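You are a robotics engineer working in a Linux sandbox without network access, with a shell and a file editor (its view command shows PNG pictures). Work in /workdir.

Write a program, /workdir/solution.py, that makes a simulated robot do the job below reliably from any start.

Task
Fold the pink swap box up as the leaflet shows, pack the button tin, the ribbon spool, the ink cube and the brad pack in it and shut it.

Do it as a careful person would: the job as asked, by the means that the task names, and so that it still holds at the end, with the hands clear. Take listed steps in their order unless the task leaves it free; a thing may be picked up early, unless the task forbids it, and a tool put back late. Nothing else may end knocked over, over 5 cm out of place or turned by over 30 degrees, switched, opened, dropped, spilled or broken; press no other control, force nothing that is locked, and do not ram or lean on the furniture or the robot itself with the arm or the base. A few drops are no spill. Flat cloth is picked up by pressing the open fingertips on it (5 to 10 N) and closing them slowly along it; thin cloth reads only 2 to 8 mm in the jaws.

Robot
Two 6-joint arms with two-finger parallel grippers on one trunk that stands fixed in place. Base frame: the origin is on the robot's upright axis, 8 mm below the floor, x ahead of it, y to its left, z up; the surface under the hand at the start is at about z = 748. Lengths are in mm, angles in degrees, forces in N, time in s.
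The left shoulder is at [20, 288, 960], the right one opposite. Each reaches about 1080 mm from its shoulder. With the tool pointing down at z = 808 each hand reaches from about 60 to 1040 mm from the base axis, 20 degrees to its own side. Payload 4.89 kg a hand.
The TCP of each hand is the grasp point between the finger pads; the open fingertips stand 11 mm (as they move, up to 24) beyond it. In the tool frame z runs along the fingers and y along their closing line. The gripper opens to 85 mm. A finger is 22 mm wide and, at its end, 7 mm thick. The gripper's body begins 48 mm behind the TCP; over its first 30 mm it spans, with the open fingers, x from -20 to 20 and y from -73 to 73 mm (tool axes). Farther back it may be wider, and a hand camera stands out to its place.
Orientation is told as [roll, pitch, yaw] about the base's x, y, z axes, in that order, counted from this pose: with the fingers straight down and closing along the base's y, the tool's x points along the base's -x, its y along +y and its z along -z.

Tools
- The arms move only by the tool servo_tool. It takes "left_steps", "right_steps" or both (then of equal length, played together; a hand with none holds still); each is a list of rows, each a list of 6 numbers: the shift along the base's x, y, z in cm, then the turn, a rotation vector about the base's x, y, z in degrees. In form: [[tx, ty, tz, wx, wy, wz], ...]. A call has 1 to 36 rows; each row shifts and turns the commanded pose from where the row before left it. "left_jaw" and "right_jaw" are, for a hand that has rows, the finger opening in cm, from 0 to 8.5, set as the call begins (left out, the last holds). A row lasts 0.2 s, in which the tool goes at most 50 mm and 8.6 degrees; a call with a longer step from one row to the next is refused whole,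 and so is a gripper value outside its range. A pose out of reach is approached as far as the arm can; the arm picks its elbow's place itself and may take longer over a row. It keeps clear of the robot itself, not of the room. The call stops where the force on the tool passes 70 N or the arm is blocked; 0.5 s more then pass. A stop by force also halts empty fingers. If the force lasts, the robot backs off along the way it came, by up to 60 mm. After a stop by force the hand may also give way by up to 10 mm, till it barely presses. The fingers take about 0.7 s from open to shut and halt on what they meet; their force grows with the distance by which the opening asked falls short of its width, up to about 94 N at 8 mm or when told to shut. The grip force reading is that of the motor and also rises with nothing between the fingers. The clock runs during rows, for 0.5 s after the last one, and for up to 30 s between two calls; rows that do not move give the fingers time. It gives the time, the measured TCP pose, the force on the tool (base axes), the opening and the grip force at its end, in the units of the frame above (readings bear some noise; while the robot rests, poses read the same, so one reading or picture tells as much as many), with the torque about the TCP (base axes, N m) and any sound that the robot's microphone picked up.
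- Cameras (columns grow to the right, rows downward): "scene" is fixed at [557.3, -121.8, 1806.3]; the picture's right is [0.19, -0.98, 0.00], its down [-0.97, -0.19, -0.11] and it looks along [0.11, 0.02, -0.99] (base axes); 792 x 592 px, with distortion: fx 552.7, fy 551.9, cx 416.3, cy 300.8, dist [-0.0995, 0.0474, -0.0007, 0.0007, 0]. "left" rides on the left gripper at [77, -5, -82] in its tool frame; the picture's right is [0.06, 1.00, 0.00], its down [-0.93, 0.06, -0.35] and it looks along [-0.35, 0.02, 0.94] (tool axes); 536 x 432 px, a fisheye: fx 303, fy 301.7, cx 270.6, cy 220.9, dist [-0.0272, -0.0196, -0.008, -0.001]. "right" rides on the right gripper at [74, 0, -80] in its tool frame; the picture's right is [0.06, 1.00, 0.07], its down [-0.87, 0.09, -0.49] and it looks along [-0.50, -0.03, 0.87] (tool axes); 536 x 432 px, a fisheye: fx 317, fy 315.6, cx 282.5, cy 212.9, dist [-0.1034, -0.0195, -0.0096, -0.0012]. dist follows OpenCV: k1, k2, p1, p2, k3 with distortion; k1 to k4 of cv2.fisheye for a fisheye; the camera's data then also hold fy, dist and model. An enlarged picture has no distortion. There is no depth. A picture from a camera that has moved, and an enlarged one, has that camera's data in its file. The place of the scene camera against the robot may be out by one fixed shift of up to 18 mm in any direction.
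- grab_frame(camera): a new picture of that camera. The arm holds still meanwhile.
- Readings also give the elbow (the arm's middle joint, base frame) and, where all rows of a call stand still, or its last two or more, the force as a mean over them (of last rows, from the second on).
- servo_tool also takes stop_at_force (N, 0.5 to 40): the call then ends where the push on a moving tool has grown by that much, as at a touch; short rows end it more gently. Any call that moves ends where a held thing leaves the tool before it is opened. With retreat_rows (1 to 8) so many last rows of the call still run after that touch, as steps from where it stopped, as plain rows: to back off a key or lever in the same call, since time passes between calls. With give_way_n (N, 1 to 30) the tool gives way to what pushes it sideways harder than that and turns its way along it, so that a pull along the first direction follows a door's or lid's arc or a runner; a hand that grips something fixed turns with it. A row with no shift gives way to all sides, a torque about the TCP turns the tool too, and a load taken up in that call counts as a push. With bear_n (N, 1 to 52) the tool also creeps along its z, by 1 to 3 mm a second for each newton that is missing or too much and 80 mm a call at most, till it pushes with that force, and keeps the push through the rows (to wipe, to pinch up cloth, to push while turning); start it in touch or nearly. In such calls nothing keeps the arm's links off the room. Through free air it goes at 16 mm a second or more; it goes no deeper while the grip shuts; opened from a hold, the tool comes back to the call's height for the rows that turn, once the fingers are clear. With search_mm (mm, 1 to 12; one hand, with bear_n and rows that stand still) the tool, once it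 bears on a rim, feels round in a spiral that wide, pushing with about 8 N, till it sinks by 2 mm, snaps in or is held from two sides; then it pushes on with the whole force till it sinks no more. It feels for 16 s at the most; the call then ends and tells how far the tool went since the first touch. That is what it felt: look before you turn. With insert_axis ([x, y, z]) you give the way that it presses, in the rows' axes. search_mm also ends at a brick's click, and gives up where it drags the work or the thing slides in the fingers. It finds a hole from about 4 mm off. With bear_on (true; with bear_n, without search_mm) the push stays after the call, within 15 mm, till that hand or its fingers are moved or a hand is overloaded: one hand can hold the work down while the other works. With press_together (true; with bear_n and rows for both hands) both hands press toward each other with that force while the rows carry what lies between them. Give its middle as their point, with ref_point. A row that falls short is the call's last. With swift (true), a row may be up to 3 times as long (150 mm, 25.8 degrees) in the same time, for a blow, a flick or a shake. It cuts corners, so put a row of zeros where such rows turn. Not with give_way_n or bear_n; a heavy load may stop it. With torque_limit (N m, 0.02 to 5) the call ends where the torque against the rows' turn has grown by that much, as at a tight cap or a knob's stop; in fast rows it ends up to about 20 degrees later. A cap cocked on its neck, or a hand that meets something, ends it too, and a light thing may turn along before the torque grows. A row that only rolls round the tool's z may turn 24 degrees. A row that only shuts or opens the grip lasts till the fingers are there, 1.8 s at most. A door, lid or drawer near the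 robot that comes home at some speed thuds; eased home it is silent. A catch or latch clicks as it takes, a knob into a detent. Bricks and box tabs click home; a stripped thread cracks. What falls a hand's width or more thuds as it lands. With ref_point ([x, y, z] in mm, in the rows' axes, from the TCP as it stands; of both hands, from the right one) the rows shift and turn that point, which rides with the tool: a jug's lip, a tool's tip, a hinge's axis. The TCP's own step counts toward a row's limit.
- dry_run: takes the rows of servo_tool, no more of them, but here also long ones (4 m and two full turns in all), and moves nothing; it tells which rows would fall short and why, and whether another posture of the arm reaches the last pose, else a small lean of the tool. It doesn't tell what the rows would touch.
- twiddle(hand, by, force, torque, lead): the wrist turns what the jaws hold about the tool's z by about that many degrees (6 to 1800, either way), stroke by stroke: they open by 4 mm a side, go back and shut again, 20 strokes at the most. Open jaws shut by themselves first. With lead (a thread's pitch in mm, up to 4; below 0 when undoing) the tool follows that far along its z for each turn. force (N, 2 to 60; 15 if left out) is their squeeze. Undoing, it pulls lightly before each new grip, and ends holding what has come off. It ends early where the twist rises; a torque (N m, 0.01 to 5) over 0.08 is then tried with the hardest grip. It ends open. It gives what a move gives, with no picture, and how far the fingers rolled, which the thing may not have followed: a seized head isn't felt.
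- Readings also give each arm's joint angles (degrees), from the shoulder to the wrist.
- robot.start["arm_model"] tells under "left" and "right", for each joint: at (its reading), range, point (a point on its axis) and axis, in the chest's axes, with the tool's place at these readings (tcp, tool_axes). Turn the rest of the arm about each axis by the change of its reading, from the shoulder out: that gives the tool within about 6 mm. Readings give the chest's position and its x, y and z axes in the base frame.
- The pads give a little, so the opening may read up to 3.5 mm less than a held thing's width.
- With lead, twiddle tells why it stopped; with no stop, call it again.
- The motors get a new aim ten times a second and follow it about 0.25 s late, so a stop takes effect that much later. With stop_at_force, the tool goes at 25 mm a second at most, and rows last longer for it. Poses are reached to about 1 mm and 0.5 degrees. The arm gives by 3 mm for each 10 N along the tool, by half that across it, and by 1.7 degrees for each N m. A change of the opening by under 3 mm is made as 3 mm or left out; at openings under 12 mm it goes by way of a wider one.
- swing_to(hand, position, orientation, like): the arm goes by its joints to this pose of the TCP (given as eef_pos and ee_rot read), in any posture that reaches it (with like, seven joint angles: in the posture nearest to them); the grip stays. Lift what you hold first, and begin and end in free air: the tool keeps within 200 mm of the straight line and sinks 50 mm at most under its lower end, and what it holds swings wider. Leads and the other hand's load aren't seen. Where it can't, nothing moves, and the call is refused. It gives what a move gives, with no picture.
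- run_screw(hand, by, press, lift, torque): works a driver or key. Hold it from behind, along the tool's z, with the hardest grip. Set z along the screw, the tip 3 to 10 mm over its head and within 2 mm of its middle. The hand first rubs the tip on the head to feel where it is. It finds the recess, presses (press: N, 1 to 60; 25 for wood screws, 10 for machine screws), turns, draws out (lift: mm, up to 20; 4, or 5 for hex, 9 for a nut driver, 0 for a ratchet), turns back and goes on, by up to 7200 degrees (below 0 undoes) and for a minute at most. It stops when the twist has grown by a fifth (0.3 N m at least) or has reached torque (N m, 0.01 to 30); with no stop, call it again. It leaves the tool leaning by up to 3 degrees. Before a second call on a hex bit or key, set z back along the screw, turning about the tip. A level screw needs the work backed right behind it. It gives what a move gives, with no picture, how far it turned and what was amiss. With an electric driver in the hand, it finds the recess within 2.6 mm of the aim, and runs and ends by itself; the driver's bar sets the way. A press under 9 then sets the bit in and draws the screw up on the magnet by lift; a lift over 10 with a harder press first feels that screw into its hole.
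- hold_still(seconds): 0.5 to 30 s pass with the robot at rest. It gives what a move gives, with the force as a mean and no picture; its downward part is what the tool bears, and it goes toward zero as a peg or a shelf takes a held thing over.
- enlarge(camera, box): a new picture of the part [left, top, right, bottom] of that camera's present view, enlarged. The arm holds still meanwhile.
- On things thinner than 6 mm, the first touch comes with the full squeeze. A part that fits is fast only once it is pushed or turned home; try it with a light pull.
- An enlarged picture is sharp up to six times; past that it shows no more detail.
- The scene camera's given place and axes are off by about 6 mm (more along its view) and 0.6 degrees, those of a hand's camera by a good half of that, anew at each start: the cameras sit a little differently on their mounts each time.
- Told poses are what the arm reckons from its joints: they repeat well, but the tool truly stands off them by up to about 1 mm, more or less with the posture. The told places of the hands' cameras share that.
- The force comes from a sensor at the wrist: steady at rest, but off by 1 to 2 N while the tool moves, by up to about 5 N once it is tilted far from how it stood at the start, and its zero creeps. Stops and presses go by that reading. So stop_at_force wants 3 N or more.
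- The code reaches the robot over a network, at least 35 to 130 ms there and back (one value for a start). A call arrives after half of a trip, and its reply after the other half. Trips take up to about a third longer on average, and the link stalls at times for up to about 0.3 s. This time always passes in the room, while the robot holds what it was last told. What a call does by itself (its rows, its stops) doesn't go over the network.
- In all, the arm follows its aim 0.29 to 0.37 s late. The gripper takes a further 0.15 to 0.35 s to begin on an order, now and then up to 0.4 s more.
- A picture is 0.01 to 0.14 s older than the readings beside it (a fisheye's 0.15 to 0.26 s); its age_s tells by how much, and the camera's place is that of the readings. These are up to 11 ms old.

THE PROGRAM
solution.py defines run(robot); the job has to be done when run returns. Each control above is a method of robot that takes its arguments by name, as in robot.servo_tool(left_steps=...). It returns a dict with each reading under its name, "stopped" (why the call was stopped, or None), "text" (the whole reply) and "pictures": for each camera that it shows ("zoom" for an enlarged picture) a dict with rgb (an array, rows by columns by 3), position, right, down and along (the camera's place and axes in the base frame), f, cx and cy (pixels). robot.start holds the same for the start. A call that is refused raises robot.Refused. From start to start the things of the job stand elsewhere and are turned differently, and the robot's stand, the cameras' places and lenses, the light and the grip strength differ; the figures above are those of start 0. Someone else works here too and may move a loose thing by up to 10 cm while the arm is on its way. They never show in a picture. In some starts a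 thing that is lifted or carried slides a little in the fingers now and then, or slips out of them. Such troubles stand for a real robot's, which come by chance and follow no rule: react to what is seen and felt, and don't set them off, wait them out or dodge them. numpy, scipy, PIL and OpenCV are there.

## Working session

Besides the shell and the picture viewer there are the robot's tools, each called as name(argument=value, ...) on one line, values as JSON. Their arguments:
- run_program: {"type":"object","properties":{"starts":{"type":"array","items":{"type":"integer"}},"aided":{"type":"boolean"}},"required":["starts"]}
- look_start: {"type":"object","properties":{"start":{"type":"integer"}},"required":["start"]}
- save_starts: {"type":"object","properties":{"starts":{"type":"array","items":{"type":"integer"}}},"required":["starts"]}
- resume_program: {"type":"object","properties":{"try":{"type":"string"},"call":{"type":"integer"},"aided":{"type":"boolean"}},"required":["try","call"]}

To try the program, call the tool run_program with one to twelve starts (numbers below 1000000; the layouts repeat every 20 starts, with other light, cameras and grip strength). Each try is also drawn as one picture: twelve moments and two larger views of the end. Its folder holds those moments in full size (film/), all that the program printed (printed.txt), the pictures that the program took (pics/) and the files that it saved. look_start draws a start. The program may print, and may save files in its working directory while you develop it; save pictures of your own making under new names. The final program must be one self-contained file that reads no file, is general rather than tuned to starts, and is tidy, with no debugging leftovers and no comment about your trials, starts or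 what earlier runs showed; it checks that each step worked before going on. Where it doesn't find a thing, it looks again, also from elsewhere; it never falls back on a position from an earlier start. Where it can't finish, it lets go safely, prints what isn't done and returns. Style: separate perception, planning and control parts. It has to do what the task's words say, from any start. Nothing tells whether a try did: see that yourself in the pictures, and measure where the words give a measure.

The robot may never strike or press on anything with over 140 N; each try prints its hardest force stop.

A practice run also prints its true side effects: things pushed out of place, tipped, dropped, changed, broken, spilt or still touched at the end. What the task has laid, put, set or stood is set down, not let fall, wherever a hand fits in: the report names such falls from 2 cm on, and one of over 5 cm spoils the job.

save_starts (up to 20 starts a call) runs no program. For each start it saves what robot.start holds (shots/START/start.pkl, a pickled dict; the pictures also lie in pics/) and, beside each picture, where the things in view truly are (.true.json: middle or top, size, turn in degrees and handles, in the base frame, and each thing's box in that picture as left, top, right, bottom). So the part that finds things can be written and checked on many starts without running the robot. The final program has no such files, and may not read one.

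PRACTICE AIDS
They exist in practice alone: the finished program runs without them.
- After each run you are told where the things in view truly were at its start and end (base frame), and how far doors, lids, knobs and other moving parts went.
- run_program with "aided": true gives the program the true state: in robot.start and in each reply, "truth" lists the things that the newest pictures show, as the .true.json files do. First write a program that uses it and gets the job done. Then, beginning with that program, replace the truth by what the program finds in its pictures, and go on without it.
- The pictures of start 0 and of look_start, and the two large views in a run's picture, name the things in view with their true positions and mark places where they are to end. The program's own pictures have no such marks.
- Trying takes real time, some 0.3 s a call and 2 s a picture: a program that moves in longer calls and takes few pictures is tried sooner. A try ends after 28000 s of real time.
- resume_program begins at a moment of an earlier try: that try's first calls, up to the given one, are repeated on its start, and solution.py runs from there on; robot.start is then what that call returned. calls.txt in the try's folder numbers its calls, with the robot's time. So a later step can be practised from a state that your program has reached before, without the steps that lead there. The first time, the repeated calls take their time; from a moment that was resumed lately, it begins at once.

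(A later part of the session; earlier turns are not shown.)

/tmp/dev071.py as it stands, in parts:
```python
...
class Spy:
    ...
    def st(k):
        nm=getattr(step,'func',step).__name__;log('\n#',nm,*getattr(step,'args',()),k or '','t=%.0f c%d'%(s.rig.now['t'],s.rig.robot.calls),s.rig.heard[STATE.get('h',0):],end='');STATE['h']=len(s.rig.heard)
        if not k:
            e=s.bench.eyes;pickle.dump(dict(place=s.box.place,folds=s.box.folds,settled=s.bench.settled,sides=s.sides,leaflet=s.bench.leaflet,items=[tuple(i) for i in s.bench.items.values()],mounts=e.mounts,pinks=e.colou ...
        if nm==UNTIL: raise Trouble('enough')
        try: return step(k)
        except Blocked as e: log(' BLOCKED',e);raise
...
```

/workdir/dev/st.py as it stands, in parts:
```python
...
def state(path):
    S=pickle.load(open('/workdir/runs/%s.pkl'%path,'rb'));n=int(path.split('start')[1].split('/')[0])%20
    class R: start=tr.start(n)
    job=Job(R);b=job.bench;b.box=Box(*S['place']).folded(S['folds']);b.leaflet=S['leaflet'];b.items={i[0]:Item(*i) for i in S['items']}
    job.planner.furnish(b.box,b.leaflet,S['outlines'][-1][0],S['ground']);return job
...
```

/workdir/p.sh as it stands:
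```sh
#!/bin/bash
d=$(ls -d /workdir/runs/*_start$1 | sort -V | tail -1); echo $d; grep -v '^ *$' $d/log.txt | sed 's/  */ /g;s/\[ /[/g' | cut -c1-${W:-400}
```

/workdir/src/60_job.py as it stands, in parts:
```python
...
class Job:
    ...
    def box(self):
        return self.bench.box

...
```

```bash
cd /workdir && cat src/00_head.py src/10_models.py src/55_eyes.py; cat mk.sh q.sh rs.sh; cat dev/st.py dev/wrap.py
```

```text
"""Fold the pink swap box as its leaflet shows, pack the four supplies in it and shut it.

Parts: geometry, models (box and arms), perception, planning, control, and the job itself.
Lengths are in mm, angles in degrees, forces in N. A pose is a 4 x 4 matrix in the base frame.
"""
import contextlib
import functools
import itertools
import re
from collections import namedtuple

import cv2
import numpy as np
from scipy import ndimage
from scipy.spatial import cKDTree
from scipy.spatial.transform import Rotation


class Trouble(Exception):
    """The job cannot go on."""


class Blocked(Exception):
    """A step did not go as planned; it may be tried again after a fresh look."""


# ======================================================================================
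# Geometry
# ======================================================================================

X, Y, Z = np.eye(3)
DOWN = np.diag([-1.0, 1.0, -1.0, 1.0])


def unit(vector):
    vector = np.asarray(vector, float)
    return vector / np.maximum(np.linalg.norm(vector, axis=-1, keepdims=True), 1e-9)


def cos(degrees):
    return np.cos(np.radians(degrees))


def sin(degrees):
    return np.sin(np.radians(degrees))


def atan2(y, x):
    return np.degrees(np.arctan2(y, x))


def shift(x=0.0, y=0.0, z=0.0):
    pose = np.eye(4)
    pose[:3, 3] = x, y, z
    return pose


def turn(axis, degrees=1.0):
    pose = np.eye(4)
    pose[:3, :3] = cv2.Rodrigues(np.radians(degrees) * np.asarray(axis, float))[0]
    return pose


def tilt(degrees, toward=0.0):
    """The turn that makes the z axis lean toward a bearing in the xy plane."""
    return turn([-sin(toward), cos(toward), 0], degrees)


def carry(pose, points):
    return np.asarray(points, float) @ pose[:3, :3].T + pose[:3, 3]


def inverse(pose):
    return np.linalg.inv(pose)


def difference(start, end):
    """The shift and the rotation vector that lead from one pose to another."""
    spin = Rotation.from_matrix(end[:3, :3] @ start[:3, :3].T).as_rotvec(degrees=True)
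    return end[:3, 3] - start[:3, 3], spin


def steps(first, last, stride):
    """Even steps from first to last, both included, none longer than stride."""
    return np.linspace(first, last, max(2, int(np.ceil(abs(last - first) / stride)) + 1))


def circle(radius):
    bearings = np.arange(0, 360, 15)[:, None]
    return radius * (cos(bearings) * X + sin(bearings) * Y)


def at_height(points, z=0.0):
    """Points of the xy plane as points in space."""
    return np.column_stack([points, np.full(len(points), z)])


def along_outline(corners, stride):
    """Points round a closed polygon."""
    corners = np.asarray(corners, float)
    sides = zip(corners, np.roll(corners, -1, axis=0))
    return np.vstack([np.linspace(a, b, int(np.linalg.norm(b - a) / stride) + 1, endpoint=False)
                      for a, b in sides])


def outside(corners, points):
    """How far points lie outside a convex, anticlockwise polygon; below 0 within it."""
    runs = unit(np.roll(corners, -1, axis=0) - corners)
    outward = np.stack([runs[:, 1], -runs[:, 0]], axis=1)
    return (points[..., :2] @ outward.T - (corners * outward).sum(axis=1)).max(axis=-1)


# ======================================================================================
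# Model of the box
# ======================================================================================

CARD = 3.0
SIDES = ("left side", "right side")
EARS = ("left front ear", "left back ear", "right front ear", "right back ear")
WINGS = ("left wing", "right wing")
FRONT = ("front wall", "wall top", "inner wall")
TRAY = SIDES + EARS + FRONT

# In the flat blank x runs to its right side and y to the lid, from the middle of the base.
# A panel leaves its hinge along its bearing and ends at its length.
Panel = namedtuple("Panel", "parent hinge bearing length outline")


def blank_panels():
    def mirrored(points):
        return [(-x, y) for x, y in reversed(points)]

    middle = {
        "base": (None, 0.0, 0, 0.0, [(91.5, -81.5), (91.5, 81.5)]),
        "front wall": ("base", -81.5, -90, 50.2, [(92.5, -131.7), (92.5, -81.5)]),
        "wall top": ("front wall", -131.7, -90, 6.6, [(89.0, -138.3), (89.5, -131.7)]),
        "inner wall": ("wall top", -138.3, -90, 47.2, [(85.4, -185.5), (89.0, -138.3)]),
        "back wall": ("base", 81.5, 90, 50.3, [(92.5, 81.5), (92.5, 131.8)]),
        "lid": ("back wall", 131.8, 90, 152.8, [(87.0, 131.8), (87.0, 284.6)]),
        "flap": ("lid", 284.6, 90, 42.2, [(82.5, 284.6), (70.0, 326.8)]),
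    }
    ear = [(95.5, 78.3), (139.7, 78.3), (139.7, 118.5), (129.5, 137.4), (95.5, 137.4)]
    wing = [(87.0, 138.0), (96.0, 139.3), (103.5, 144.0), (111.0, 153.0), (121.0, 168.0),
            (129.2, 184.0), (129.2, 261.5), (87.0, 279.0)]
    side = [(91.5, -78.3), (141.8, -78.3), (141.8, 78.3), (91.5, 78.3)]
    paired = {
        "side": ("base", (91.5, 0.0), 0, 50.3, side),
        "front ear": ("side", (91.5, -78.3), -90, 59.1, [(x, -y) for x, y in reversed(ear)]),
        "back ear": ("side", (91.5, 78.3), 90, 59.1, ear),
        "wing": ("lid", (87.0, 220.0), 0, 42.2, wing),
    }
    panels = {name: Panel(parent, (0.0, y), bearing, length, np.array(half + mirrored(half)))
              for name, (parent, y, bearing, length, half) in middle.items()}
    for name, (parent, (x, y), bearing, length, outline) in paired.items():
        left, right = SIDES if parent == "side" else (parent, parent)
        panels["left " + name] = Panel(left, (-x, y), 180 - bearing, length,
                                       np.array(mirrored(outline)))
        panels["right " + name] = Panel(right, (x, y), bearing, length, np.array(outline))
    return panels


PANELS = blank_panels()


def on_panel(name, points, margin=0.0):
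    """Which points of the flat blank lie on this panel."""
    return outside(PANELS[name].outline, points) <= margin


def panel_points(name, stride=12.0):
    corners = PANELS[name].outline
    low, high = corners.min(axis=0), corners.max(axis=0)
    grid = np.mgrid[low[0]:high[0]:stride, low[1]:high[1]:stride].reshape(2, -1).T
    return at_height(np.vstack([grid[on_panel(name, grid, -stride / 3)], along_outline(corners, stride)]))


PANEL_POINTS = {name: panel_points(name) for name in PANELS}
HINGES = {name: shift(*panel.hinge) @ turn(Z, panel.bearing) for name, panel in PANELS.items()}


class Box:
    """Where the box stands (x, y, table height, yaw) and how far each panel is folded."""

    def __init__(self, x, y, z, yaw):
        self.place = np.array([x, y, z, yaw], float)
        self.folds = {name: 0.0 for name in PANELS if name != "base"}

    @property
    def pose(self):
        return shift(*self.place[:3]) @ turn(Z, self.place[3])

    def folded(self, folds):
        box = Box(*self.place)
        box.folds = {**self.folds, **folds}
        return box

    def moved(self, x=0.0, y=0.0, yaw=0.0):
        box = self.folded({})
        box.place += x, y, 0.0, yaw
        return box

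    def hinge(self, name):
        """A panel's hinge: x as the unfolded panel would lie, y along the crease, z inside."""
        return self.sheet(PANELS[name].parent) @ HINGES[name]

    def sheet(self, name):
        """The pose that carries a panel's middle plane from the flat blank to where it is."""
        if name == "base":
            return self.pose @ shift(z=CARD / 2)
        return self.hinge(name) @ turn(Y, -self.folds[name]) @ inverse(HINGES[name])

    def reach(self, name, radius=None):
        """How far out from the base and how high a panel's end, or a point on its way, stands."""
        point = carry(self.sheet(name) @ HINGES[name], (radius or PANELS[name].length) * X)
        while PANELS[name].parent != "base":
            name = PANELS[name].parent
        out, _, height = carry(inverse(self.hinge(name)), point)
        return out, height + CARD / 2

    def points(self, names=PANELS):
        return np.vstack([carry(self.sheet(name), PANEL_POINTS[name]) for name in names])

    def raised_points(self):
        points = self.points()
        return points[points[:, 2] > self.place[2] + 2 * CARD]


# ======================================================================================
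# Model of the arms
# ======================================================================================

HANDS = ("left", "right")
OTHER = {"left": "right", "right": "left"}
OPEN = 85.0
HALF_WIDTH, THICKNESS = 11.0, 7.0
FINGER_BALLS, HAND_BALLS = 6, 13


def fingertip(gap):
    """How far the fingertips stand beyond the TCP at this opening."""
    return float(np.interp(gap, [0, 20, 40, 60, 75, 85], [23.7, 23.9, 22.2, 18.8, 14.8, 11.0]))


def gripper_balls(gap):
    """Balls (x, y, z, radius) in the tool frame that stand for the gripper and the last link."""
    tip = fingertip(gap)
    finger = [(gap / 2 + 2, tip - 11, 11), (gap / 2 + 3, tip - 28, 11), (gap / 2 + 17, tip - 54, 20),
              (42 + gap / 8, -58, 22)]
    balls = [(0, side * y, z, radius) for y, z, radius in finger for side in (-1, 1)]
    balls += [(78, 0, -92, 26), (45, 0, -100, 20), (-45, 0, -92, 22)]
    balls += [(0, 0, z, 42) for z in (-85, -120, -160, -200, -240, -270)]
    return np.array(balls, float)


class Arm:
    """Kinematics of one six-joint arm in its elbow-up posture; the right mirrors the left."""

    UPPER, FORE, OFFSET, WRIST, TOOL, TRUNK = 425.0, 392.0, 133.7, 100.0, 242.0, 190.0

    def __init__(self, hand, start):
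        model = start["arm_model"][hand]
        self.shoulder = np.add(start["chest position"], model["point"][0])
        self.limits = np.delete(np.array(model["range"]), 2, axis=0)
        self.mirror = np.array([1.0, 1.0 if hand == "left" else -1.0, 1.0])

    def solve(self, poses):
        """Joint angles, the spare reach and the links' places for an array of poses."""
        poses = np.asarray(poses)
        along, camera = poses[..., :3, 2] * self.mirror, poses[..., :3, 0] * self.mirror
        wrist = (poses[..., :3, 3] - self.shoulder) * self.mirror - self.TOOL * along
        radius = np.maximum(np.hypot(wrist[..., 0], wrist[..., 1]), self.OFFSET)
        swing = -atan2(wrist[..., 1], wrist[..., 0]) - np.degrees(np.arcsin(self.OFFSET / radius))
        ahead = np.stack([cos(swing), -sin(swing), 0 * swing], axis=-1)
        across = np.cross(Z, ahead)
        link = unit(np.cross(along, across))
        knee = wrist - self.WRIST * link
        out, up = (knee * ahead).sum(-1), knee[..., 2]
        span = np.hypot(out, up)
        bend = (span ** 2 - self.UPPER ** 2 - self.FORE ** 2) / (2 * self.UPPER * self.FORE)
        bend = np.degrees(np.arccos(np.clip(bend, -1, 1)))
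        rise = atan2(out, up) - atan2(self.FORE * sin(bend), self.UPPER + self.FORE * cos(bend))
        nod = rise + bend + atan2(link[..., 2], (link * ahead).sum(-1))
        wag = np.degrees(np.arccos(np.clip(-(along * across).sum(-1), -1, 1)))
        roll = atan2((np.cross(link, camera) * along).sum(-1), -(link * camera).sum(-1))
        spare = np.minimum(self.UPPER + self.FORE - span, radius - self.TRUNK)
        elbow = self.UPPER * (sin(rise)[..., None] * ahead + cos(rise)[..., None] * Z)
        joints = np.stack([swing, rise, bend, nod, wag, roll], axis=-1)
        return joints, spare, (elbow, knee, link, across)

    def orientation(self, joints):
        swing, rise, bend, nod, wag, roll = joints
        pose = (turn(Z, -swing) @ turn(Y, rise + bend - nod) @ turn(X, wag - 90) @ turn(Z, roll)
                @ DOWN)
        flip = np.diag([*self.mirror, 1.0])
        return flip @ pose @ flip

    def ease(self, poses):
        """The least margin (mm or degrees) to the arm's limits along a path; below 0 it fails."""
        joints, spare, _ = self.solve(poses)
        margin = np.minimum(joints - self.limits[:, 0], self.limits[:, 1] - joints).min(axis=-1) - 4
        margin = np.minimum(margin, 72 - np.abs(joints[..., 4] - 90))
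        margin = np.minimum(margin, spare - 8).min(axis=-1)
        leap = np.abs(np.diff(joints, axis=-2, prepend=joints[..., :1, :])).max(axis=(-1, -2))
        return np.where(leap > 150, np.minimum(margin, -50.0), margin)

    def balls(self, poses, gap):
        """Centres and radii of the balls that stand for the whole arm at each pose."""
        poses = np.asarray(poses)
        elbow, knee, link, across = self.solve(poses)[2]
        end = knee + self.OFFSET * across
        links = [(knee + d * link, 42) for d in (50, 0, -25)]
        links += [(knee + d * across, 42) for d in (60, 110, 155)]
        links += [(end + (elbow - end) * k / 7 - 7 * across, 44 + 3 * k) for k in range(1, 8)]
        links += [(elbow * k / 4 - 138 * across, 70) for k in range(5)]
        centres = np.stack([centre for centre, _ in links], axis=-2) * self.mirror + self.shoulder
        own = gripper_balls(gap)
        hand = np.einsum("...ij,kj->...ki", poses[..., :3, :3], own[:, :3]) + poses[..., None, :3, 3]
        return (np.concatenate([hand, centres], axis=-2),
                np.concatenate([own[:, 3], [radius for _, radius in links]]))

    def glide(self, start, end, count):
        """A straight way on which the tool turns the way round that the joints allow."""
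        first, last = self.solve([start, end])[0]
        return [shift(*(start + k * (end - start))[:3, 3]) @ self.orientation(first + k * (last - first))
                for k in np.arange(1, count + 1) / count]


class Eyes:
    """Takes pictures, and keeps what has been learnt of each camera's mount and colour cast."""

    def __init__(self, rig):
        self.rig, pictures = rig, rig.now["pictures"]
        self.mounts = {camera: np.zeros(6) for camera in pictures}
        self.colours = {camera: np.array([(0.3, 0.05), (0.0, -0.2)], np.float32) for camera in pictures}
        self.first = {camera: self.view(camera, picture) for camera, picture in pictures.items()}
        self.first_poses = {hand: rig.pose(hand) for hand in HANDS}

    def view(self, camera, picture):
        view = View(camera, picture, self.rig.balls(), self.mounts)
        view.tell_pink(*self.colours[camera])
        return view

    def grab(self, camera, points=None):
        """A new picture, enlarged round the points if any are given and they are in sight."""
        if points is not None:
            first = self.first[camera]
            if camera in HANDS:
                points = carry(self.first_poses[camera] @ inverse(self.rig.pose(camera)), points)
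            pixels = np.clip(first.project(points), 0, first.clear.shape[::-1]).astype(int)
            if np.ptp(pixels, axis=0).min() > 60:
                box = [*pixels.min(axis=0).tolist(), *pixels.max(axis=0).tolist()]
                return self.view(camera, self.rig.robot.enlarge(camera=camera, box=box)["pictures"]["zoom"])
        return self.view(camera, self.rig.robot.grab_frame(camera=camera)["pictures"][camera])

    def learn_colours(self, box, views):
        """Learn how the flat box and the table round it look in each camera."""
        card, grid = box.points(), level_grid(box.place[:3], 400, 15).reshape(-1, 3)
        table = grid[np.abs(outside(hull(card), grid) - 30) < 20]
        for camera, colours in self.colours.items():
            own = [view for view in views if view.camera == camera]
            for index, points in enumerate((card, table)):
                samples = np.vstack([view.sample(view.chroma, points)[view.shows(points)] for view in own])
                if len(samples) > 50:
                    colours[index] = np.median(samples, axis=0)
            for view in own:
                view.tell_pink(*colours)


#!/bin/bash
# mk.sh            -> clean solution ; mk.sh dev [FIX] [UNTIL] -> with logging
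cd /workdir; cat src/*.py > solution.py
if [ "$1" = dev ]; then cat dev/aid.py dev/wrap.py >> solution.py; echo "FIX=${2:-0};UNTIL='$3'" >> solution.py; fi
python3 -m py_compile solution.py
#!/bin/bash
# condensed logs: only steps with retries / stops, plus key numbers
for s in "$@"; do d=$(ls -d /workdir/runs/*_start$s | sort -V | tail -1); python3 - $d <<'P'
import sys,re
d=sys.argv[1];t=re.sub(r' +',' ',open(d+'/log.txt').read()).replace('[ ','[');S=t.split('\n#')[1:]
print('==',d.split('/')[-1],open(d+'/printed.txt').read().strip()[:90])
head=lambda s:s.split(' t=')[0].strip()
for i,s in enumerate(S):
    nxt=head(S[i+1]) if i+1<len(S) else ''
    retry=re.fullmatch(r'(raise_side \d|(?!raise_side)[a-z_ ]+) \d',nxt)
    odd=retry or 'BLOCKED' in s or 'None' in s or re.search(r'STOP@\d+ (?!.*left the tool)',s) or re.search(r'moved \[[^\]]*\d\d\.',s)
    if odd: print('#'+re.sub(r'\s*\n\s*',' ¶ ',s)[:900])
A=[float(x) for x in re.findall(r'\n L\d+[^\n]*? (0\.\d\d|1\.00) ',t)];G=[float(x) for x in re.findall(r' gl \S+ (\d\.\d\d)',t)]
print('  looks min',min(A,default=0),'glance min',min(G,default=0),'| squeezes',t.count(':squeeze'),'rocks',t.count('clasp+rock'),'| wings',re.findall(r'dwell \S+ \S+[^\n]*?([lr]w=1\d\d)',t),'| end',re.findall(r'\n L\d+([^\n]*)',t)[-1])
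P
done
#!/bin/bash
# rs.sh statefile FIX < main
cd /workdir; ./mk.sh dev ${2:-0}; echo "SAVED='$(base64 -w0 runs/$1.pkl)'" >> solution.py; cat dev/res.py - >> solution.py; python3 -m py_compile solution.py
exec(open('/workdir/dev/off.py').read())
def state(path):
    S=pickle.load(open('/workdir/runs/%s.pkl'%path,'rb'));n=int(path.split('start')[1].split('/')[0])%20
    class R: start=tr.start(n)
    job=Job(R);b=job.bench;b.box=Box(*S['place']).folded(S['folds']);b.leaflet=S['leaflet'];b.items={i[0]:Item(*i) for i in S['items']}
    job.planner.furnish(b.box,b.leaflet,S['outlines'][-1][0],S['ground']);return job
def parts(pl,box,routes,holds,keep_off,sequel=None):
    later=[[sequel(box,h) for h in holds]] if sequel else []
    paths=np.stack([hover(holds),(hover(holds)+holds)/2,holds,*later],axis=1);card=cKDTree(keep_off)
    for w in HANDS:
        arm=pl.arms[OTHER[w]];c,r=arm.balls(paths,0.0);ease,room=2*arm.ease(paths),pl.room(c,r,box.place[2])
        free=3*(card.query(c[:,:3,:HAND_BALLS],distance_upper_bound=90)[0]-r[:HAND_BALLS]).min(axis=(1,2))
        for i,route in enumerate(routes):
            reach,space,track,sizes=pl.judge(w,route,box.place[2])
            g=np.minimum(apart(c[:,2:],r,track,sizes),apart(c[:,:2],r,track[[0,1,-1]],sizes));sc=comfort(reach,space,ease,room,free,g);k=comfort(ease,room,free,g).argmax()
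            print(w,i,'score %.0f reach %.0f space %.0f | ease %.0f room %.0f free %.0f gap %.0f cross %.0f'%(sc[k],reach,space,ease[k],room[k],free[k],g[k],pl.crossing(box,Stage(0,w,route,holds[k]))))

LOG=open('log.txt','w',buffering=1);_run=run;STATE={'truth':{},'n':0}
def log(*a,**k): print(*a,file=LOG,**k)
def dump(kind,views,**k):
    STATE['n']+=1
    vs=[dict(camera=v.camera,picture=dict(v.picture,rgb=cv2.imencode('.png',v.picture['rgb'])[1]),balls=v.balls,pink=STATE['job'].bench.eyes.colours[v.camera].copy()) for v in views]
    pickle.dump(dict(views=vs,mounts={c:m.copy() for c,m in views[0].mounts.items()},truth=dict(STATE['truth']),**k),open('%03d_%s.pkl'%(STATE['n'],kind),'wb'))
class Spy:
    def __init__(s,r): s.r=r;s.start=r.start;s.Refused=r.Refused;s.calls=0
    def __getattr__(s,n):
        def f(**a):
            r=getattr(s.r,n)(**a);s.calls+=1
            if n in('servo_tool','hold_still'): STATE['truth']={}
            STATE['truth'].update({t['name']:t for t in r.get('truth',[])})
            if r.get('stopped') and not 'stop_at_force' in a or 'out of reach' in r['text']: log('\n  STOP@%d'%s.calls,r['stopped'],[l for l in r['text'].splitlines() if 'reach' in l])
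            return r
        return f
def fshow(b,t=None):
    old=STATE.get('folds',{});STATE['folds']=dict(b.folds);err={n:v-t.seen[n] for n,v in b.folds.items() if t and n in t.seen and abs(v-t.seen[n])>3.5}
    return ' '.join('%s=%.0f'%(SHORT[n],v)+('(%+.0f)'%err[n] if n in err else '') for n,v in b.folds.items() if abs(v-old.get(n,0))>1.5 or n in err)
def tbox(b): return true_box(list(STATE['truth'].values()),None,b) if STATE['truth'] else None
_track=track_box
def track_box(box,views,scans=(),settled=()):
    dump('look',views,place=box.place,folds=box.folds,scans=scans,settled=settled);f=_track(box,views,scans,settled);t=tbox(box)
    log('\n  L%d'%STATE['n'],f and ('moved %s'%(f.place-box.place).round()[[0,1,3]] if abs(f.place-box.place).max()>4 else '')+(' err %s'%wrap(f.place-t.place) if t and abs(wrap(f.place-t.place)).max()>2 else ''),f and '%.2f'%agreement(f,views),f and fshow(f,t))
    if FIX and t and (not f or max([abs(f.folds[n]-v) for n,v in t.seen.items() if n not in FRONT[1:]]+[0])>4):
        log('  FIX');f=(f or t).folded(t.seen)
    return f
_find=find_item
def find_item(view,name,centre,half):
    dump('item',[view],name=name,centre=centre,half=half);i=_find(view,name,centre,half);t=STATE['truth'].get(name)
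    log(' I%d'%STATE['n'],name[:3],i and (np.r_[(i.place-t['centre'])[:2],(i.yaw-t['yaw']+45)%90-45][:3-SUPPLIES[name].round] if t else i.place[:2]),end='');return i
def spy(cls,name,after):
    f=getattr(cls,name)
    def g(s,*a,**k):
        try: r=f(s,*a,**k)
        except Blocked as e: after(s,'!',*a);raise
        try: after(s,r,*a)
        except Exception as e: log('LOGERR',e)
        return r
    setattr(cls,name,g)
spy(Rig,'feel',lambda s,r,h,way,un,p:log(' feel %.1fmm %.1fN'%(r@way if not isinstance(r,str) else 0,(un-s.force(h))@way),end=''))
spy(Rig,'tow',lambda s,r,h,w,f:log(' tow %.1fmm %.0fN grip %.0fN'%((s.aims[h]-w[-1])[2,3],s.force(h)[2],s.now[h+'_grasp_force']),end=''))
spy(Rig,'press',lambda s,r,h,p,d:log(' press %s %.0fN'%(h[0],s.force(h)[2]),end=''))
spy(Rig,'lower',lambda s,r,h,p,f:log(' lower',r,'%.1fmm'%(s.pose(h)-p)[2,3],end=''))
spy(Rig,'holding',lambda s,r,h,f=8:(r or f>1) and log(' g%.1f/%.0fN'%(s.gap(h),s.now[h+'_grasp_force']),end=''))
spy(Rig,'brace',lambda s,r,h,f:log(' brace',(s.force(h)-f).round().astype(int),end=''))
_agr=agreement
def agreement(*a): STATE['agr']=_agr(*a);return STATE['agr']
spy(Bench,'glance',lambda s,r,h:log(' gl',r if isinstance(r,str) else '%.1f'%np.linalg.norm((r@s.box.pose-s.box.pose)[:2,3]),'%.2f'%STATE['agr'],end=''))
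spy(Planner,'roomier',lambda s,r,*a:len(a)>1 and r.any() and log(' room',r[:2],end=''))
spy(Planner,'spin',lambda s,r,n,b,h,p:log(' spin',h[0],SHORT[n],'%.0f'%r[0],r[2],r[1][:2] if r[1].any() else '',end=''))
def _follow(s,r,h,route,*n):
    t=tbox(STATE['job'].box);log(' %s:%s'%(h[0],'+'.join(n)),(STATE['job'].box.pose[:3,:3].T@s.force(h)).round().astype(int),show(t,'fw wt iw' if 'rock' in route else 'bw l f lbe rbe').split(']')[1] if t and n and 'put' not in route else '',s.heard[STATE.get('h',0):].replace('heard',''),end='');STATE['h']=len(s.heard)
spy(Rig,'follow',_follow)
_f2=Rig.follow
def _split(s,h,route,*n):
    for part in ([n[:2],n[2:3],n[3:]] if 'swing' in n else [n]): _f2(s,h,route,*part)
Rig.follow=_split
def _wait(s,r,t):
    b=STATE['job'].box;t=tbox(b);log(' dwell',*['%.0fN'%np.linalg.norm(s.force(h)) for h in HANDS],*['%s=%.0f'%(SHORT[n],v) for n,v in (t.seen if t else {}).items() if abs(v-b.folds[n])>3],end='')
spy(Rig,'wait',_wait)
_attempt=Job.attempt
def attempt(s,step):
    STATE['job']=s
    def st(k):
        nm=getattr(step,'func',step).__name__;log('\n#',nm,*getattr(step,'args',()),k or '','t=%.0f c%d'%(s.rig.now['t'],s.rig.robot.calls),s.rig.heard[STATE.get('h',0):],end='');STATE['h']=len(s.rig.heard)
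        if not k:
            e=s.bench.eyes;pickle.dump(dict(place=s.box.place,folds=s.box.folds,settled=s.bench.settled,sides=s.sides,leaflet=s.bench.leaflet,items=[tuple(i) for i in s.bench.items.values()],mounts=e.mounts,pinks=e.colours,first={c:dict(v.picture,rgb=v.picture['rgb'].shape) for c,v in e.first.items()},poses=e.first_poses,outlines=s.planner.outlines,ground=s.planner.ground,step=STATE.setdefault('step',0)),open('state_%d.pkl'%s.rig.robot.calls,'wb'));STATE['step']+=1
        if nm==UNTIL: raise Trouble('enough')
        try: return step(k)
        except Blocked as e: log(' BLOCKED',e);raise
    return _attempt(s,st)
Job.attempt=attempt
def run(robot):
    t=time.time()
    try: _run(Spy(robot))
    except Exception:
        import traceback;print(traceback.format_exc()[-900:])
    log('\nreal',time.time()-t)
```

```bash
cd /workdir && cat src/30_routes.py
```

```text
# ======================================================================================
# Planning: the fingers' routes
# ======================================================================================
# A route maps names to legs in the order in which they run. Creases spring back by about
# two fifths, so each one is bent well past square and held there for some seconds.

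Leg = namedtuple("Leg", "poses gap stride swing dwell push limit", defaults=(45.0, 8.0, 0.0, 0.0, 0.0))
ACROSS = turn(Z, 90)
UPRIGHT = {"back wall": 90.0, "lid": 0.0}
LID_AT_REST = {"back wall": 25.0, "lid": 14.0}
TUCK = steps(60.0, 76.0, 2.0)
SLOTS = dict(zip(SUPPLIES, itertools.product((-1, 1), (-25.0, 39.0))))


def touch(frame, point, facing=np.eye(4), spot=(0.0, 0.0, 0.0), gap=0.0):
    """The tool pose that puts a spot of the fingers on a point of the frame.

    The spot is counted from the middle of the fingertips, with y along the closing line and z
    toward the wrist; facing turns these axes against the frame's.
    """
    return frame @ shift(*point) @ facing @ shift(-spot[0], -spot[1], fingertip(gap) - spot[2]) @ DOWN


def above(pose, height):
    return shift(z=height) @ pose


def behind(pose, distance):
    return pose @ shift(z=-distance)


def sweep(hinge, facing, radius, angles, along=0.0):
    """Poses in which the shut fingertips push a panel's outer face round its hinge."""
    poses = []
    for angle in angles:
        panel = hinge @ turn(Y, -angle)
        corner = np.clip(5 * facing[:3, :3].T @ panel[:3, 2], -1, 1) * (HALF_WIDTH, THICKNESS, 0)
        poses.append(touch(np.eye(4), carry(panel, (radius, along, -CARD / 2)), facing, corner))
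    return poses


def bearing_of(frame):
    return turn(Z, atan2(frame[1, 0], frame[0, 0]))


def walk_route(floor, length, gap, roll, hand, force=7.0):
    """Get a flat edge off the table: one finger rubs it up, the other takes it over from below.

    Returns the legs and a function that places the second finger's corner in the hinge's plane.
    """
    half, skew, push = gap / 2 + THICKNESS, 5.0 * 74 / (gap + 14), 4.5
    rise = 2 * half * sin(roll) + 0.6
    edge = np.sqrt(length ** 2 - rise ** 2) - push

    def pose(point, yaw, tip, finger, up=0.0):
        facing = turn(Z, hand * yaw) @ turn(X, hand * tip)
        return touch(floor, point, facing, (-HALF_WIDTH, hand * finger * half, up), gap)

    def first(out, height, yaw=skew, tip=0.0):
        return pose((out, hand * half, height), yaw, tip, 1)

    def second(out, height, up=0.0, level=False):
        return pose((out, spot[1], height), *((0, 0) if level else (-skew, roll)), -1, up)

    spot = edge, hand * half * (1 - 2 * cos(roll)), 0.6
    return {
        "near": Leg([first(length + 5, 95), first(length + 5, 6)], gap),
        "land": Leg([first(length + 5, -2)] * 2, gap, 3.0, push=3.5),
        "slide": Leg([first(length - push, -2)] * 2, gap, 3.0, push=force),
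        "rub": Leg([first(edge, rise, skew, roll), first(edge, rise, 0, roll), second(edge, 0.6)],
                   gap, 4.0, 2.5),
    }, second


def side_routes(box, name, bend, dwell):
    hinge, fold = box.hinge(name), box.folds[name]
    floor, facing = hinge @ shift(z=-CARD / 2), bearing_of(hinge)
    ahead = sweep(hinge, facing, 40, steps(max(30, fold - 25), bend, 16))
    back = sweep(hinge, facing, 40, steps(bend - 17, 70, 20))
    finish = {"bend": Leg(ahead, 0.0, dwell=dwell), "leave": Leg(back + [above(back[-1], 60)], 0.0)}
    beside = touch(floor, (60, 0, 10))
    if fold > 20:
        yield {"near": Leg([above(beside, 85), beside], 0.0), **finish}
        return
    for hand in (1, -1):
        route, finger = walk_route(floor, PANELS[name].length, 60.0, 4.5, hand, 9.5)
        arc = [finger(46 * cos(angle), 46 * sin(angle) - 5) for angle in (20, 30, 45, 60)]
        yield {**route, "raise": Leg(arc, 60.0, 8.0), "regrip": Leg([beside] * 2, 0.0), **finish}


def ear_routes(box, name, bend):
    """Sweep an upright ear round with the flank of the shut fingers.

    Its tip must not dip into the creases under it, so a side that isn't locked yet is first eased
    outward, and the fingers push low down and climb as they go.
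    """
    side = PANELS[name].parent
    hinge = box.folded({side: 90.0}).hinge(name)
    end = -np.sign(hinge[2, 1])

    def easing(facing, angle):
        return touch(np.eye(4), carry(box.hinge(side) @ turn(Y, -angle), (42, 62 * end, 12)), facing)

    def pushing(facing, angle):
        ear = hinge @ turn(Y, -angle)
        height = np.interp(angle, (-60, 0, 100), (16, 8, 28))
        flank = 12.5 + (50 - height) * max(facing[:3, 2] @ ear[:3, 2], 0)
        return touch(np.eye(4), carry(ear, (45, -height * end, -CARD / 2 - flank)), facing)

    for (lean, toward), yaw in itertools.product(((18, 40), (18, 0), (18, 75), (8, 30), (0, 0)), (0, 90)):
        facing = bearing_of(box.hinge(side)) @ tilt(lean, toward * end) @ turn(Z, yaw)
        ease = [easing(facing, angle) for angle in (112, 80, 86)]
        ease = [above(ease[0], 60), *ease, above(ease[-1], 28)] if box.folds["front wall"] < 80 else []
        ahead = [pushing(facing, angle) for angle in steps(box.folds[name] - 22, bend, 16)]
        back = [pushing(facing, angle) for angle in steps(bend - 20, 68, 25)]
        yield {"near": Leg([*ease, above(ahead[0], 58 if ease else 85), ahead[0]], 0.0, 30.0),
               "bend": Leg(ahead[1:], 0.0, dwell=5.0, limit=12.0),
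               "leave": Leg(back + [above(back[-1], 70)], 0.0)}


def front_raise_routes(box):
    floor = box.hinge("front wall") @ shift(z=-CARD / 2)
    over = [(53.5, 74), (30.5, 86), (2.5, 90), (-21.5, 84), (-35.5, 70), (-40.5, 56)]
    for hand in (1, -1):
        route, finger = walk_route(floor, 104.0, 42.0, 8.0, hand)
        arc = [finger(*point) for point in ((93.5, 14), (86.5, 28), (76.5, 48))]
        roll = [finger(*point, level=True) for point in over]
        yield {**route,
               "raise": Leg(arc + roll, 42.0, 12.0, 4.0, 3.0),
               "leave": Leg(roll[-2:0:-1] + [finger(70, 80, level=True), finger(75, 125, level=True)],
                            42.0, 22.0)}


def front_lock_routes(box):
    """Roll the wall top and the inner wall over the ears, and clasp them with the tabs over their slots.

    The tabs would wedge on the base under a plain squeeze, so the hand rocks to lift them on.
    """
    def astride(out, height, lean=0.0, gap=0.0):
        return touch(box.hinge("front wall"), (out, aside, height - CARD / 2), tilt(lean) @ ACROSS,
                     (0, gap / 2, 0), gap)

    def spot(wall, over):
        top = min(97, max(over / 2, over - 10))
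        out, height = box.folded(dict(zip(FRONT, (wall, top, over - top)))).reach("inner wall", 35)
        return out + CARD / 2 * sin(wall + over), height - 0.5

    def clasping(over, lean):
        out, height = spot(90, over)
        gap = (1 - out) / cos(lean) + 30 * max(-sin(lean), 0)
        return Leg([astride(out + 1, height, lean, gap)] * 2, gap)

    for aside in (-30, 30):
        bends = (45, 42), (60, 55), (75, 70), (88, 85), (90, 100), (90, 112)
        if box.folds["front wall"] > 80:
            bends = bends[-1:]
            near = Leg([above(astride(*spot(*bends[0]), 20, 52), 110)], 52.0)
        elif box.folds["inner wall"] < 30:
            out = 45 + max(box.reach("inner wall")[0], 0)
            near = Leg([astride(out, height, 20, 52) for height in (135, 78)], 52.0)
        else:
            way, bends = ((-5, 145), (-5, 76), (-57, 75)), bends[3:]
            near = Leg([astride(*point, 32, 70) for point in way], 70.0, 15.0)
        rock = zip(np.linspace(-9, -4, 11), np.clip(np.linspace(-13, 13, 11), -9, 8))
        yield {"near": near,
               "roll": Leg([astride(*spot(*bend), 20, 52) for bend in bends], 52.0, 10.0),
               "turn": clasping(132, 6),
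               "clasp": clasping(150, -8),
               "rock": Leg([astride(out, 24, lean) for out, lean in rock] + [astride(-3.3, 23)], 0.0),
               "squeeze": Leg([astride(-3.3, 23)] * 2, 0.0),
               "ease": Leg([astride(-3.3, 23)] * 5, 9.0),
               "open": Leg([astride(out, 23) for out in (-3.3, -3.3, -3.3, -12, -20)], OPEN),
               "leave": Leg([astride(-20, 135)], OPEN, 25.0)}


def back_routes(box):
    """Lift the flap's edge; the finger climbs faster than the edge, or only the lid's crease would bend."""
    floor, (out, height) = box.hinge("back wall") @ shift(z=-CARD / 2), box.reach("flap")
    way = ((8, 243), (15, 244.5), (25, 246), (35, 247), (50, 248), (65, 247), (76, 243), (85, 237), (93, 232))
    for hand in (1, -1):
        route, finger = walk_route(floor, 245.8, 60.0, 12.0, hand)
        arc = [finger(radius * cos(angle), radius * sin(angle), 14) for angle, radius in way
               if radius * cos(angle) < out - 4]
        if height > 20:
            route = {"near": Leg([finger(out + 14, height + 80), finger(out + 14, height, 16)], 60.0)}
        yield {**route,
               "raise": Leg(arc, 60.0, 20.0, 4.0, 2.0),
               "leave": Leg(arc[-2:-6:-1] + [finger(215, 135), finger(245, 150), finger(245, 220)], 60.0)}


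def wall_share(box):
    """The part of the lid's swing that the back wall's crease takes; the lid's own takes the rest."""
    wall, lid = box.folds["back wall"], box.folds["lid"]
    return np.clip(wall / max(wall + lid, 1), 0.2, 0.85)


def lid_raised(box, angle):
    wall = wall_share(box) * angle
    return box.folded({"back wall": wall, "lid": angle - wall})


def lid_upright(box, wall):
    return box.folded({"back wall": wall, "lid": 90 - wall, "flap": 0.0})


def lid_routes(box):
    """Push the half-raised lid upright with one open finger and pinch it from above."""
    hinge, rest = box.hinge("back wall"), box.folds["back wall"] + box.folds["lid"]

    def hooking(angle, clear=0.0):
        out, height = lid_raised(box, angle).reach("flap")
        return touch(hinge, (out + clear, 0, height), ACROSS, (0, -OPEN / 2, 25), OPEN)

    out, height = lid_raised(box, 90).reach("lid", 132)
    hold = touch(hinge, (out, 0, height - CARD / 2), ACROSS)
    yield {"near": Leg([above(hooking(rest, 14), 75), hooking(rest, 14)], OPEN),
           "raise": Leg([hooking(angle) for angle in steps(rest, 79, 8)], OPEN, 25.0),
           "narrow": Leg([above(hold, 35)] * 3, 16.0, 4.0),
           "lower": Leg([hold], 16.0, 12.0),
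           "pinch": Leg([hold] * 3, 0.0)}


def wall_arc(box, pose, fold):
    """Poses in which the pinched lid stays upright while it leads the back wall round to a fold."""
    grip = inverse(box.sheet("lid")) @ pose
    walls = steps(box.folds["back wall"], fold, 15)[1:]
    return [lid_upright(box, wall).sheet("lid") @ grip for wall in walls]


def balanced(box):
    """The box with its lid upright and its back wall where the two set creases' springs balance."""
    return lid_upright(box, 46 + lid_raised(box, 90).folds["back wall"] / 4)


def lid_release_route(box, pose):
    back = box.hinge("back wall")[:3, 0]
    way = [shift(*(out * back + up * Z)) @ pose for out, up in ((25, 30), (70, 35), (90, 110))]
    return {"open": Leg([pose] * 3, OPEN), "leave": Leg(way, OPEN, 20.0)}


def slide_routes(box, move):
    """Take the box by a raised side and slide it over the table."""
    for name, lean in itertools.product(SIDES, (0, 20, -20)):
        if box.folds[name] > 75:
            start = touch(box.hinge(name), (0, 0, 28), tilt(lean, 90) @ ACROSS)
            end = shift(*move) @ start
            yield {"near": Leg([above(start, 90), start], 40.0, 30.0),
                   "pinch": Leg([start] * 3, 0.0),
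                   "slide": Leg([end], 0.0, 15.0),
                   "open": Leg([end] * 3, 40.0),
                   "leave": Leg([above(end, 90)], 40.0)}


def spin_leg(box, pose, yaw, move):
    """Slide the held box, then turn it about the middle of its base."""
    grip = inverse(box.pose) @ pose
    return Leg([box.moved(*move[:2], part).pose @ grip for part in steps(0, yaw, 7.9)], 0.0, 15.0)


def wing_routes(box, name):
    """Sweep a wing round; the fingers swing wide at first, since the lid may twist away in its pinch."""
    hinge, bend = box.hinge(name), 172
    angles = steps(-40, bend, 16)
    leads = np.interp(angles, (0, 25, 70, 105), (0, 16, 16, 0))
    for lean in (55, 65):
        facing = bearing_of(hinge) @ tilt(lean) @ ACROSS
        ahead = [shift(*(lead * hinge[:3, 2])) @ pose
                 for lead, pose in zip(leads, sweep(hinge, facing, 34, angles))]
        back = sweep(hinge, facing, 34, steps(bend - 20, 70, 25))
        yield {"near": Leg([behind(ahead[0], 90), ahead[0]], 0.0),
               "bend": Leg(ahead[1:], 0.0, dwell=5.0, limit=14.0),
               "leave": Leg(back + [behind(back[-1], 110)], 0.0)}


def flap_routes(box, pose):
    """Slide the pinch up from the lid to the flap and break the flap's crease by swinging the lid back."""
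    names, bent, eased = ("back wall", "lid", "flap"), (19, 4, 120), (74, 6, 60)

    def swing(first, last):
        return [box.folded(dict(zip(names, folds))).sheet("flap") @ inverse(box.sheet("flap"))
                for folds in np.linspace(first, last, 14)]

    there = swing([box.folds[name] for name in names], bent)
    back = swing(bent, eased)[1::2] + swing(eased, (38, 14, 66))[4::3]
    for lean in (0, 20, -20):
        pinch = above(pose, 33) @ shift(z=fingertip(0)) @ turn(Y, lean) @ shift(z=-fingertip(0))
        yield {"loosen": Leg([pose] * 2, 12.0),
               "slide": Leg([pinch], 12.0, 12.0),
               "pinch": Leg([pinch] * 3, 0.0),
               "bend": Leg([move @ pinch for move in there], 0.0, dwell=4.0),
               "back": Leg([move @ pinch for move in back], 0.0),
               "open": Leg([back[-1] @ pinch] * 2, 60.0),
               "leave": Leg([behind(back[-1] @ pinch, 80)], 60.0)}


def shut_routes(box):
    """Stand the back wall up, then fold the lid over with one open finger while the other backs that wall.

    The wings pass over the back ears only if the wall leads. So the lid is lifted just enough for
    the fingers to get down behind it; they push at its foot, and only then spread over the crease.
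    """
    back, rest = box.hinge("back wall"), box.folds["back wall"] + box.folds["lid"]

    def hooking(angle, clear=0.0):
        out, height = lid_raised(box, angle).reach("lid")
        lean, depth = (np.interp(angle, (35, 70), ends) for ends in ((15, 28), (24, 60)))
        point = out + clear, 0, max(height, 55)
        return touch(back, point, tilt(lean) @ ACROSS, (0, OPEN / 2 + 12, depth), OPEN)

    def pushing(wall, fold, reach, lean, gap=0.0):
        lid = inverse(back) @ box.folded({"back wall": wall}).hinge("lid") @ turn(Y, -fold)
        point = carry(lid, (reach, 0, -CARD / 2))
        return touch(back, point, tilt(lean) @ ACROSS, (0, gap / 2 + THICKNESS, 0), gap)

    def astride(fold, gap=OPEN):
        lean = np.interp(fold, (45, TUCK[0], 90), (50, 38, 9)) - (OPEN - gap) / 10
        return pushing(90, fold, ((gap + THICKNESS) * cos(lean) - 3) / sin(fold), lean, gap)

    stand = [pushing(wall, 40, 10, 32 + wall / 10) for wall in steps(26, 86, 9)]
    gaps = steps(0, OPEN, 30)[1:]
    spread = stand[-1:] + [shift(*(2 * back[:3, 0])) @ astride(45, gap) for gap in gaps]
    down = [astride(fold) for fold in steps(TUCK[-1], 90, 3)]
    away = [shift(*(out * back[:3, 0] + up * Z)) @ down[-1] for out, up in ((8, 25), (90, 130))]
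    yield {"near": Leg([above(hooking(rest, 25), 110), hooking(rest, 25)], OPEN),
           "raise": Leg([hooking(angle) for angle in steps(min(rest, 60), 66, 9)], OPEN, 22.0),
           "dive": Leg([pushing(30, 40, 70, 35), shift(*(20 * back[:3, 0])) @ stand[0]], 0.0, 12.0),
           "stand": Leg(stand, 0.0, limit=16.0),
           **{f"spread to {gap:.0f}": Leg([start] * 3 + [end], gap, 10.0)
              for gap, start, end in zip(gaps, spread, spread[1:])},
           "swing": Leg([astride(fold) for fold in steps(50, TUCK[0], 5)], OPEN, limit=14.0),
           "enter": Leg([astride(fold) for fold in TUCK], OPEN),
           "down": Leg(down, OPEN, limit=14.0),
           "leave": Leg(away, OPEN, 30.0)}


def tuck_route(box, hold):
    """From its hold on the front wall, the other hand bends the flap in and leads it behind that wall."""
    facing = hold @ DOWN
    facing[:3, 3] = 0
    aside = carry(inverse(box.pose) @ hold, (0, 0, fingertip(0)))[0]

    def pushing(lid, flaps):
        hinge = box.folded({"back wall": 88.5, "lid": lid + 1.5}).hinge("flap")
        return sweep(hinge, facing, 27, flaps, -aside)

    rest, lead = box.folds["flap"], [pushing(lid, [124])[0] for lid in TUCK]
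    press = touch(box.pose, (aside, -52, 53), turn(Z, -box.place[3]) @ facing)
    away = shift(*(-22 * box.pose[:3, 1] + 12 * Z)) @ lead[-1]
    return {"near": Leg([behind(hold, 30), behind(hold, 70), *pushing(TUCK[0], [rest - 25])], 0.0),
            "bend": Leg(pushing(TUCK[0], steps(rest - 10, 124, 10)), 0.0),
            "enter": Leg(lead, 0.0),
            "away": Leg([away, above(away, 35)], 0.0, 15.0),
            "press": Leg([above(press, 30), above(press, 8), above(press, 3), above(press, -3)], 0.0, 30.0),
            "leave": Leg([above(press, 10), behind(press, 120)], 0.0)}


def base_holds(box, bearings=range(0, 360, 45)):
    """Poses in which shut fingertips stand on the base, leaning toward one of the bearings."""
    grid = itertools.product((-42, 0, 42), (-36, 0, 36), (18, 28, 38), bearings, range(0, 360, 90))
    return np.array([touch(box.pose, (x, y, CARD + sin(lean) * (THICKNESS if roll % 180 else HALF_WIDTH)),
                           turn(Z, toward) @ tilt(lean) @ turn(Z, roll))
                     for x, y, lean, toward, roll in grid])


def tab_press(box, hold):
    """A hold on the base, moved so that the fingers' lowest edge stands on one end of the wall top."""
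    local = inverse(box.pose) @ hold
    tip, along = carry(local, fingertip(0) * Z), local[:3, 2]
    edge = tip + (tip[2] - CARD) * (along[2] * along - Z) / (1 - along[2] ** 2)
    return box.pose @ shift(*((-66 * np.sign(along[0]), -76.5, 53.2) - edge)) @ local


def wall_holds(box):
    """Poses in which the end of the shut fingers bears on the front wall's outer top edge."""
    grid = itertools.product((-20, 0, 20), (36, 42), (0, 180))
    return np.array([touch(box.pose, (x, -83, 53), turn(Z, -90) @ tilt(lean) @ ACROSS, (0, -2, 0))
                     @ turn(Z, roll) for x, lean, roll in grid])


def slot(box, name):
    """Where a supply is to stand in the box, clear of the wings and the flap."""
    side, row = SLOTS[name]
    return box.pose @ shift(side * (52 - SUPPLIES[name].width / 2), row, CARD)


def grips(box, item):
    """Pairs of poses in which to take a supply and to set it down in its slot."""
    kind = SUPPLIES[item.name]
    turns = range(0, 360, 30 if kind.round else 90 if kind.width == kind.length else 180)
    for cant, lean, yaw, facing in itertools.product((0, 10, -10), (0, 13, -13, 26, -26), turns, (90, 270)):
        grip = touch(np.eye(4), (0, 0, 3.5 + HALF_WIDTH * abs(sin(lean))), tilt(lean), gap=kind.width)
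        take = shift(*item.place) @ turn(Z, item.yaw + yaw) @ turn(X, cant) @ grip
        yield above(take, 30 * abs(sin(cant))), slot(box, item.name) @ turn(Z, facing) @ grip
```

```bash
cd /workdir && W=400 ./p.sh 97 | cut -c1-420 | head -40; cat > dev/t97.py <<'E'
exec(open('/workdir/dev/st.py').read())
import glob
print(sorted(glob.glob('/workdir/runs/087_start97/state_*')))
job=state('087_start97/state_183');pl=job.planner;box=job.box
print(box.place,pl.ground.round(),[a.shoulder for a in pl.arms.values()])
E
python3 dev/t97.py
```

```text
/workdir/runs/087_start97
# get_ready t=0 c0 press l 20N I1 bra [2.9 -0.2 0.4] I2 ink [1.6 0.9 1.6] I3 rib [0.9 -0.2] I4 but [2.9 -1.2]
 L5 0.96 
 room [-30. -45.] room [-45. -30.]
# raise_side 0 t=26 c21 room [-30. -45.] gl 1.0 0.94 press r 27N feel -0.4mm 3.7N feel 0.0mm 10.8N dwell 13N 34N ls=160 lfe=-75 lbe=-75 l: [0 0 0] 
 L6 0.96 ls=94 lfe=-42 lbe=-40
# raise_side 1 t=69 c44 room [-45. -30.] gl 0.4 0.92 l: [0 1 0] 
 L7 0.95 ls=90
 gl 1.2 0.87 press r 28N feel 0.0mm 4.4N feel -2.0mm 8.2N dwell 11N 35N rs=159 rfe=-72 rbe=-72 l: [0 0 0] 
 L8 0.95 rs=93 rfe=-41 rbe=-37
# fold_ear left front ear t=127 c78 gl 0.4 0.89 press l 35N dwell 35N 2N lfe=150 ls=84 r: [0 0 -1] 
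 L9 0.95 ls=83 lfe=89
# fold_ear left back ear t=160 c92 gl 1.1 0.91 press r 28N dwell 2N 29N lbe=154 l: [0 1 1] 
 L10 0.96 lbe=91
# fold_ear right front ear t=196 c106 gl 0.9 0.91 press l 30N dwell 30N 1N rfe=149 rs=83 r: [-1 1 -1] 
 L11 0.96 rs=83 rfe=89
# fold_ear right back ear t=228 c119 gl 0.5 0.92 press r 31N dwell 2N 31N rbe=151 l: [1 1 0] 
 L12 0.96 rbe=89
# square_side left side t=261 c133 gl 0.6 0.95 press r 30N dwell 10N 29N ls=92 l: [0 0 0] 
 L13 0.96 ls=92
# square_side right side t=281 c147 gl 1.5 0.85 press r 28N dwell 11N 29N rs=92 l: [0 -1 1] 
 L14 moved [1. 4. 0.] 0.93 rs=91
# raise_front t=303 c161 gl 0.6 0.90 press l 29N feel 0.0mm -1.1N feel -2.9mm 5.7N dwell 34N 5N iw=14 wt=70 fw=90 r: [0 -1 0] 
 L15 0.93 fw=49 wt=42(+4)
# lock_front t=342 c183 BLOCKED the arms have no room for it
 L16 0.82 wt=26(-12) iw=38(+35)
# lock_front 1 t=344 c187 
 L17 0.93 fw=51 wt=16(-22) iw=26(+23)
 BLOCKED the arms have no room for it
 L18 0.83 fw=49 wt=26(-12) iw=37(+34)
# lock_front 2 t=350 c195 
 L19 0.93 fw=52 wt=6(-32) iw=34(+31)
 BLOCKED the arms have no room for it
 L20 0.83 fw=49 wt=26(-11) iw=36(+33)
# lock_front 3 t=356 c203 
 L21 0.93 fw=51 wt=17(-21) iw=25(+22)
 BLOCKED the arms have no room for it
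 L22 0.82 fw=49 wt=26(-12) iw=38(+35)
# lock_front 4 t=362 c211 
 L23 0.89 fw=52 wt=2(-36) iw=41(+38)
['/workdir/runs/087_start97/state_0.pkl', '/workdir/runs/087_start97/state_106.pkl', '/workdir/runs/087_start97/state_119.pkl', '/workdir/runs/087_start97/state_133.pkl', '/workdir/runs/087_start97/state_147.pkl', '/workdir/runs/087_start97/state_161.pkl', '/workdir/runs/087_start97/state_183.pkl', '/workdir/runs/087_start97/state_21.pkl', '/workdir/runs/087_start97/state_44.pkl', '/workdir/runs/087_start97/state_78.pkl', '/workdir/runs/087_start97/state_92.pkl']
[655.2 332.3 730.2 329.8] [[1124.  620.]
 [1108.  644.]
 [1096.  660.]
 [1032.  740.]
 [ 924.  848.]
 [ 864.  904.]
 [ 848.  916.]
 [ 824.  916.]
 [ 820.  912.]
 [ 812.  900.]
 [ 780.  844.]
 [ 732.  752.]
 [ 616.  524.]
 [ 608.  508.]
 [ 512.  316.]
 [ 512.  296.]
 [ 516.  276.]
 [ 520.  268.]
 [ 536.  252.]
 [ 600.  192.]
 [ 612.  184.]
 [ 668.  152.]
 [ 712.  128.]
 [ 824.   68.]
 [ 884.   36.]
 [ 892.   32.]
 [ 896.   32.]
 [ 912.   48.]
 [ 920.   60.]
 [ 956.  116.]
 [ 968.  136.]
 [ 980.  156.]
 [ 988.  172.]
 [1016.  252.]
 [1108.  520.]
 [1124.  568.]] [array([ 60.2, 419.9, 960.1]), array([  60.2, -420.1,  960.1])]
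```

```bash
cd /workdir && ls runs/087_start97/ runs/087_start97/pics | head -80; grep -n "def find_table" -A32 src/22_seethings.py
```

```text
runs/087_start97/:
001_item.pkl
002_item.pkl
003_item.pkl
004_item.pkl
005_look.pkl
006_look.pkl
007_look.pkl
008_look.pkl
009_look.pkl
010_look.pkl
011_look.pkl
012_look.pkl
013_look.pkl
014_look.pkl
015_look.pkl
016_look.pkl
017_look.pkl
018_look.pkl
019_look.pkl
020_look.pkl
021_look.pkl
022_look.pkl
023_look.pkl
024_look.pkl
025_look.pkl
026_look.pkl
calls.txt
film
film.png
log.txt
pics
printed.txt
solution.py
state_0.pkl
state_106.pkl
state_119.pkl
state_133.pkl
state_147.pkl
state_161.pkl
state_183.pkl
state_21.pkl
state_44.pkl
state_78.pkl
state_92.pkl

runs/087_start97/pics:
000_left.json
000_left.png
000_right.json
000_right.png
000_scene.json
000_scene.png
002_zoom.json
002_zoom.png
003_zoom.json
003_zoom.png
004_zoom.json
004_zoom.png
011_zoom.json
011_zoom.png
012_zoom.json
012_zoom.png
013_zoom.json
013_zoom.png
015_left.json
015_left.png
018_left.json
018_left.png
020_scene.json
020_scene.png
022_zoom.json
022_zoom.png
024_zoom.json
024_zoom.png
025_zoom.json
025_zoom.png
028_left.json
028_left.png
029_right.json
132:def find_table(view, box, outlines):
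133-    """The outline of the table between the things on it; the flat box may overhang its edge."""
134-    grid = level_grid(box.place[:3], 600, 4.0)
135-    depth = -outside(hull(np.vstack([*outlines, box.points()[:, :2]])), grid)
136-    sure = depth > 48
137-    slope = np.gradient(np.log(blur(view.sample(view.rgb, grid), 2.0) + 6), axis=(0, 1))
138-    plain = (np.hypot(*slope).max(axis=-1) < 0.02) & (view.sample(view.pinkness, grid) < 0.6)
139-    parts = ndimage.label(ndimage.binary_opening(plain & view.shows(grid), iterations=3))[0]
140-    top = np.isin(parts, np.flatnonzero(np.bincount(parts[sure])[1:] > 60) + 1)
141-    return hull(grid[(depth > 0) & (outside(hull(grid[top | sure]), grid) < 8)])
142-
143-
```

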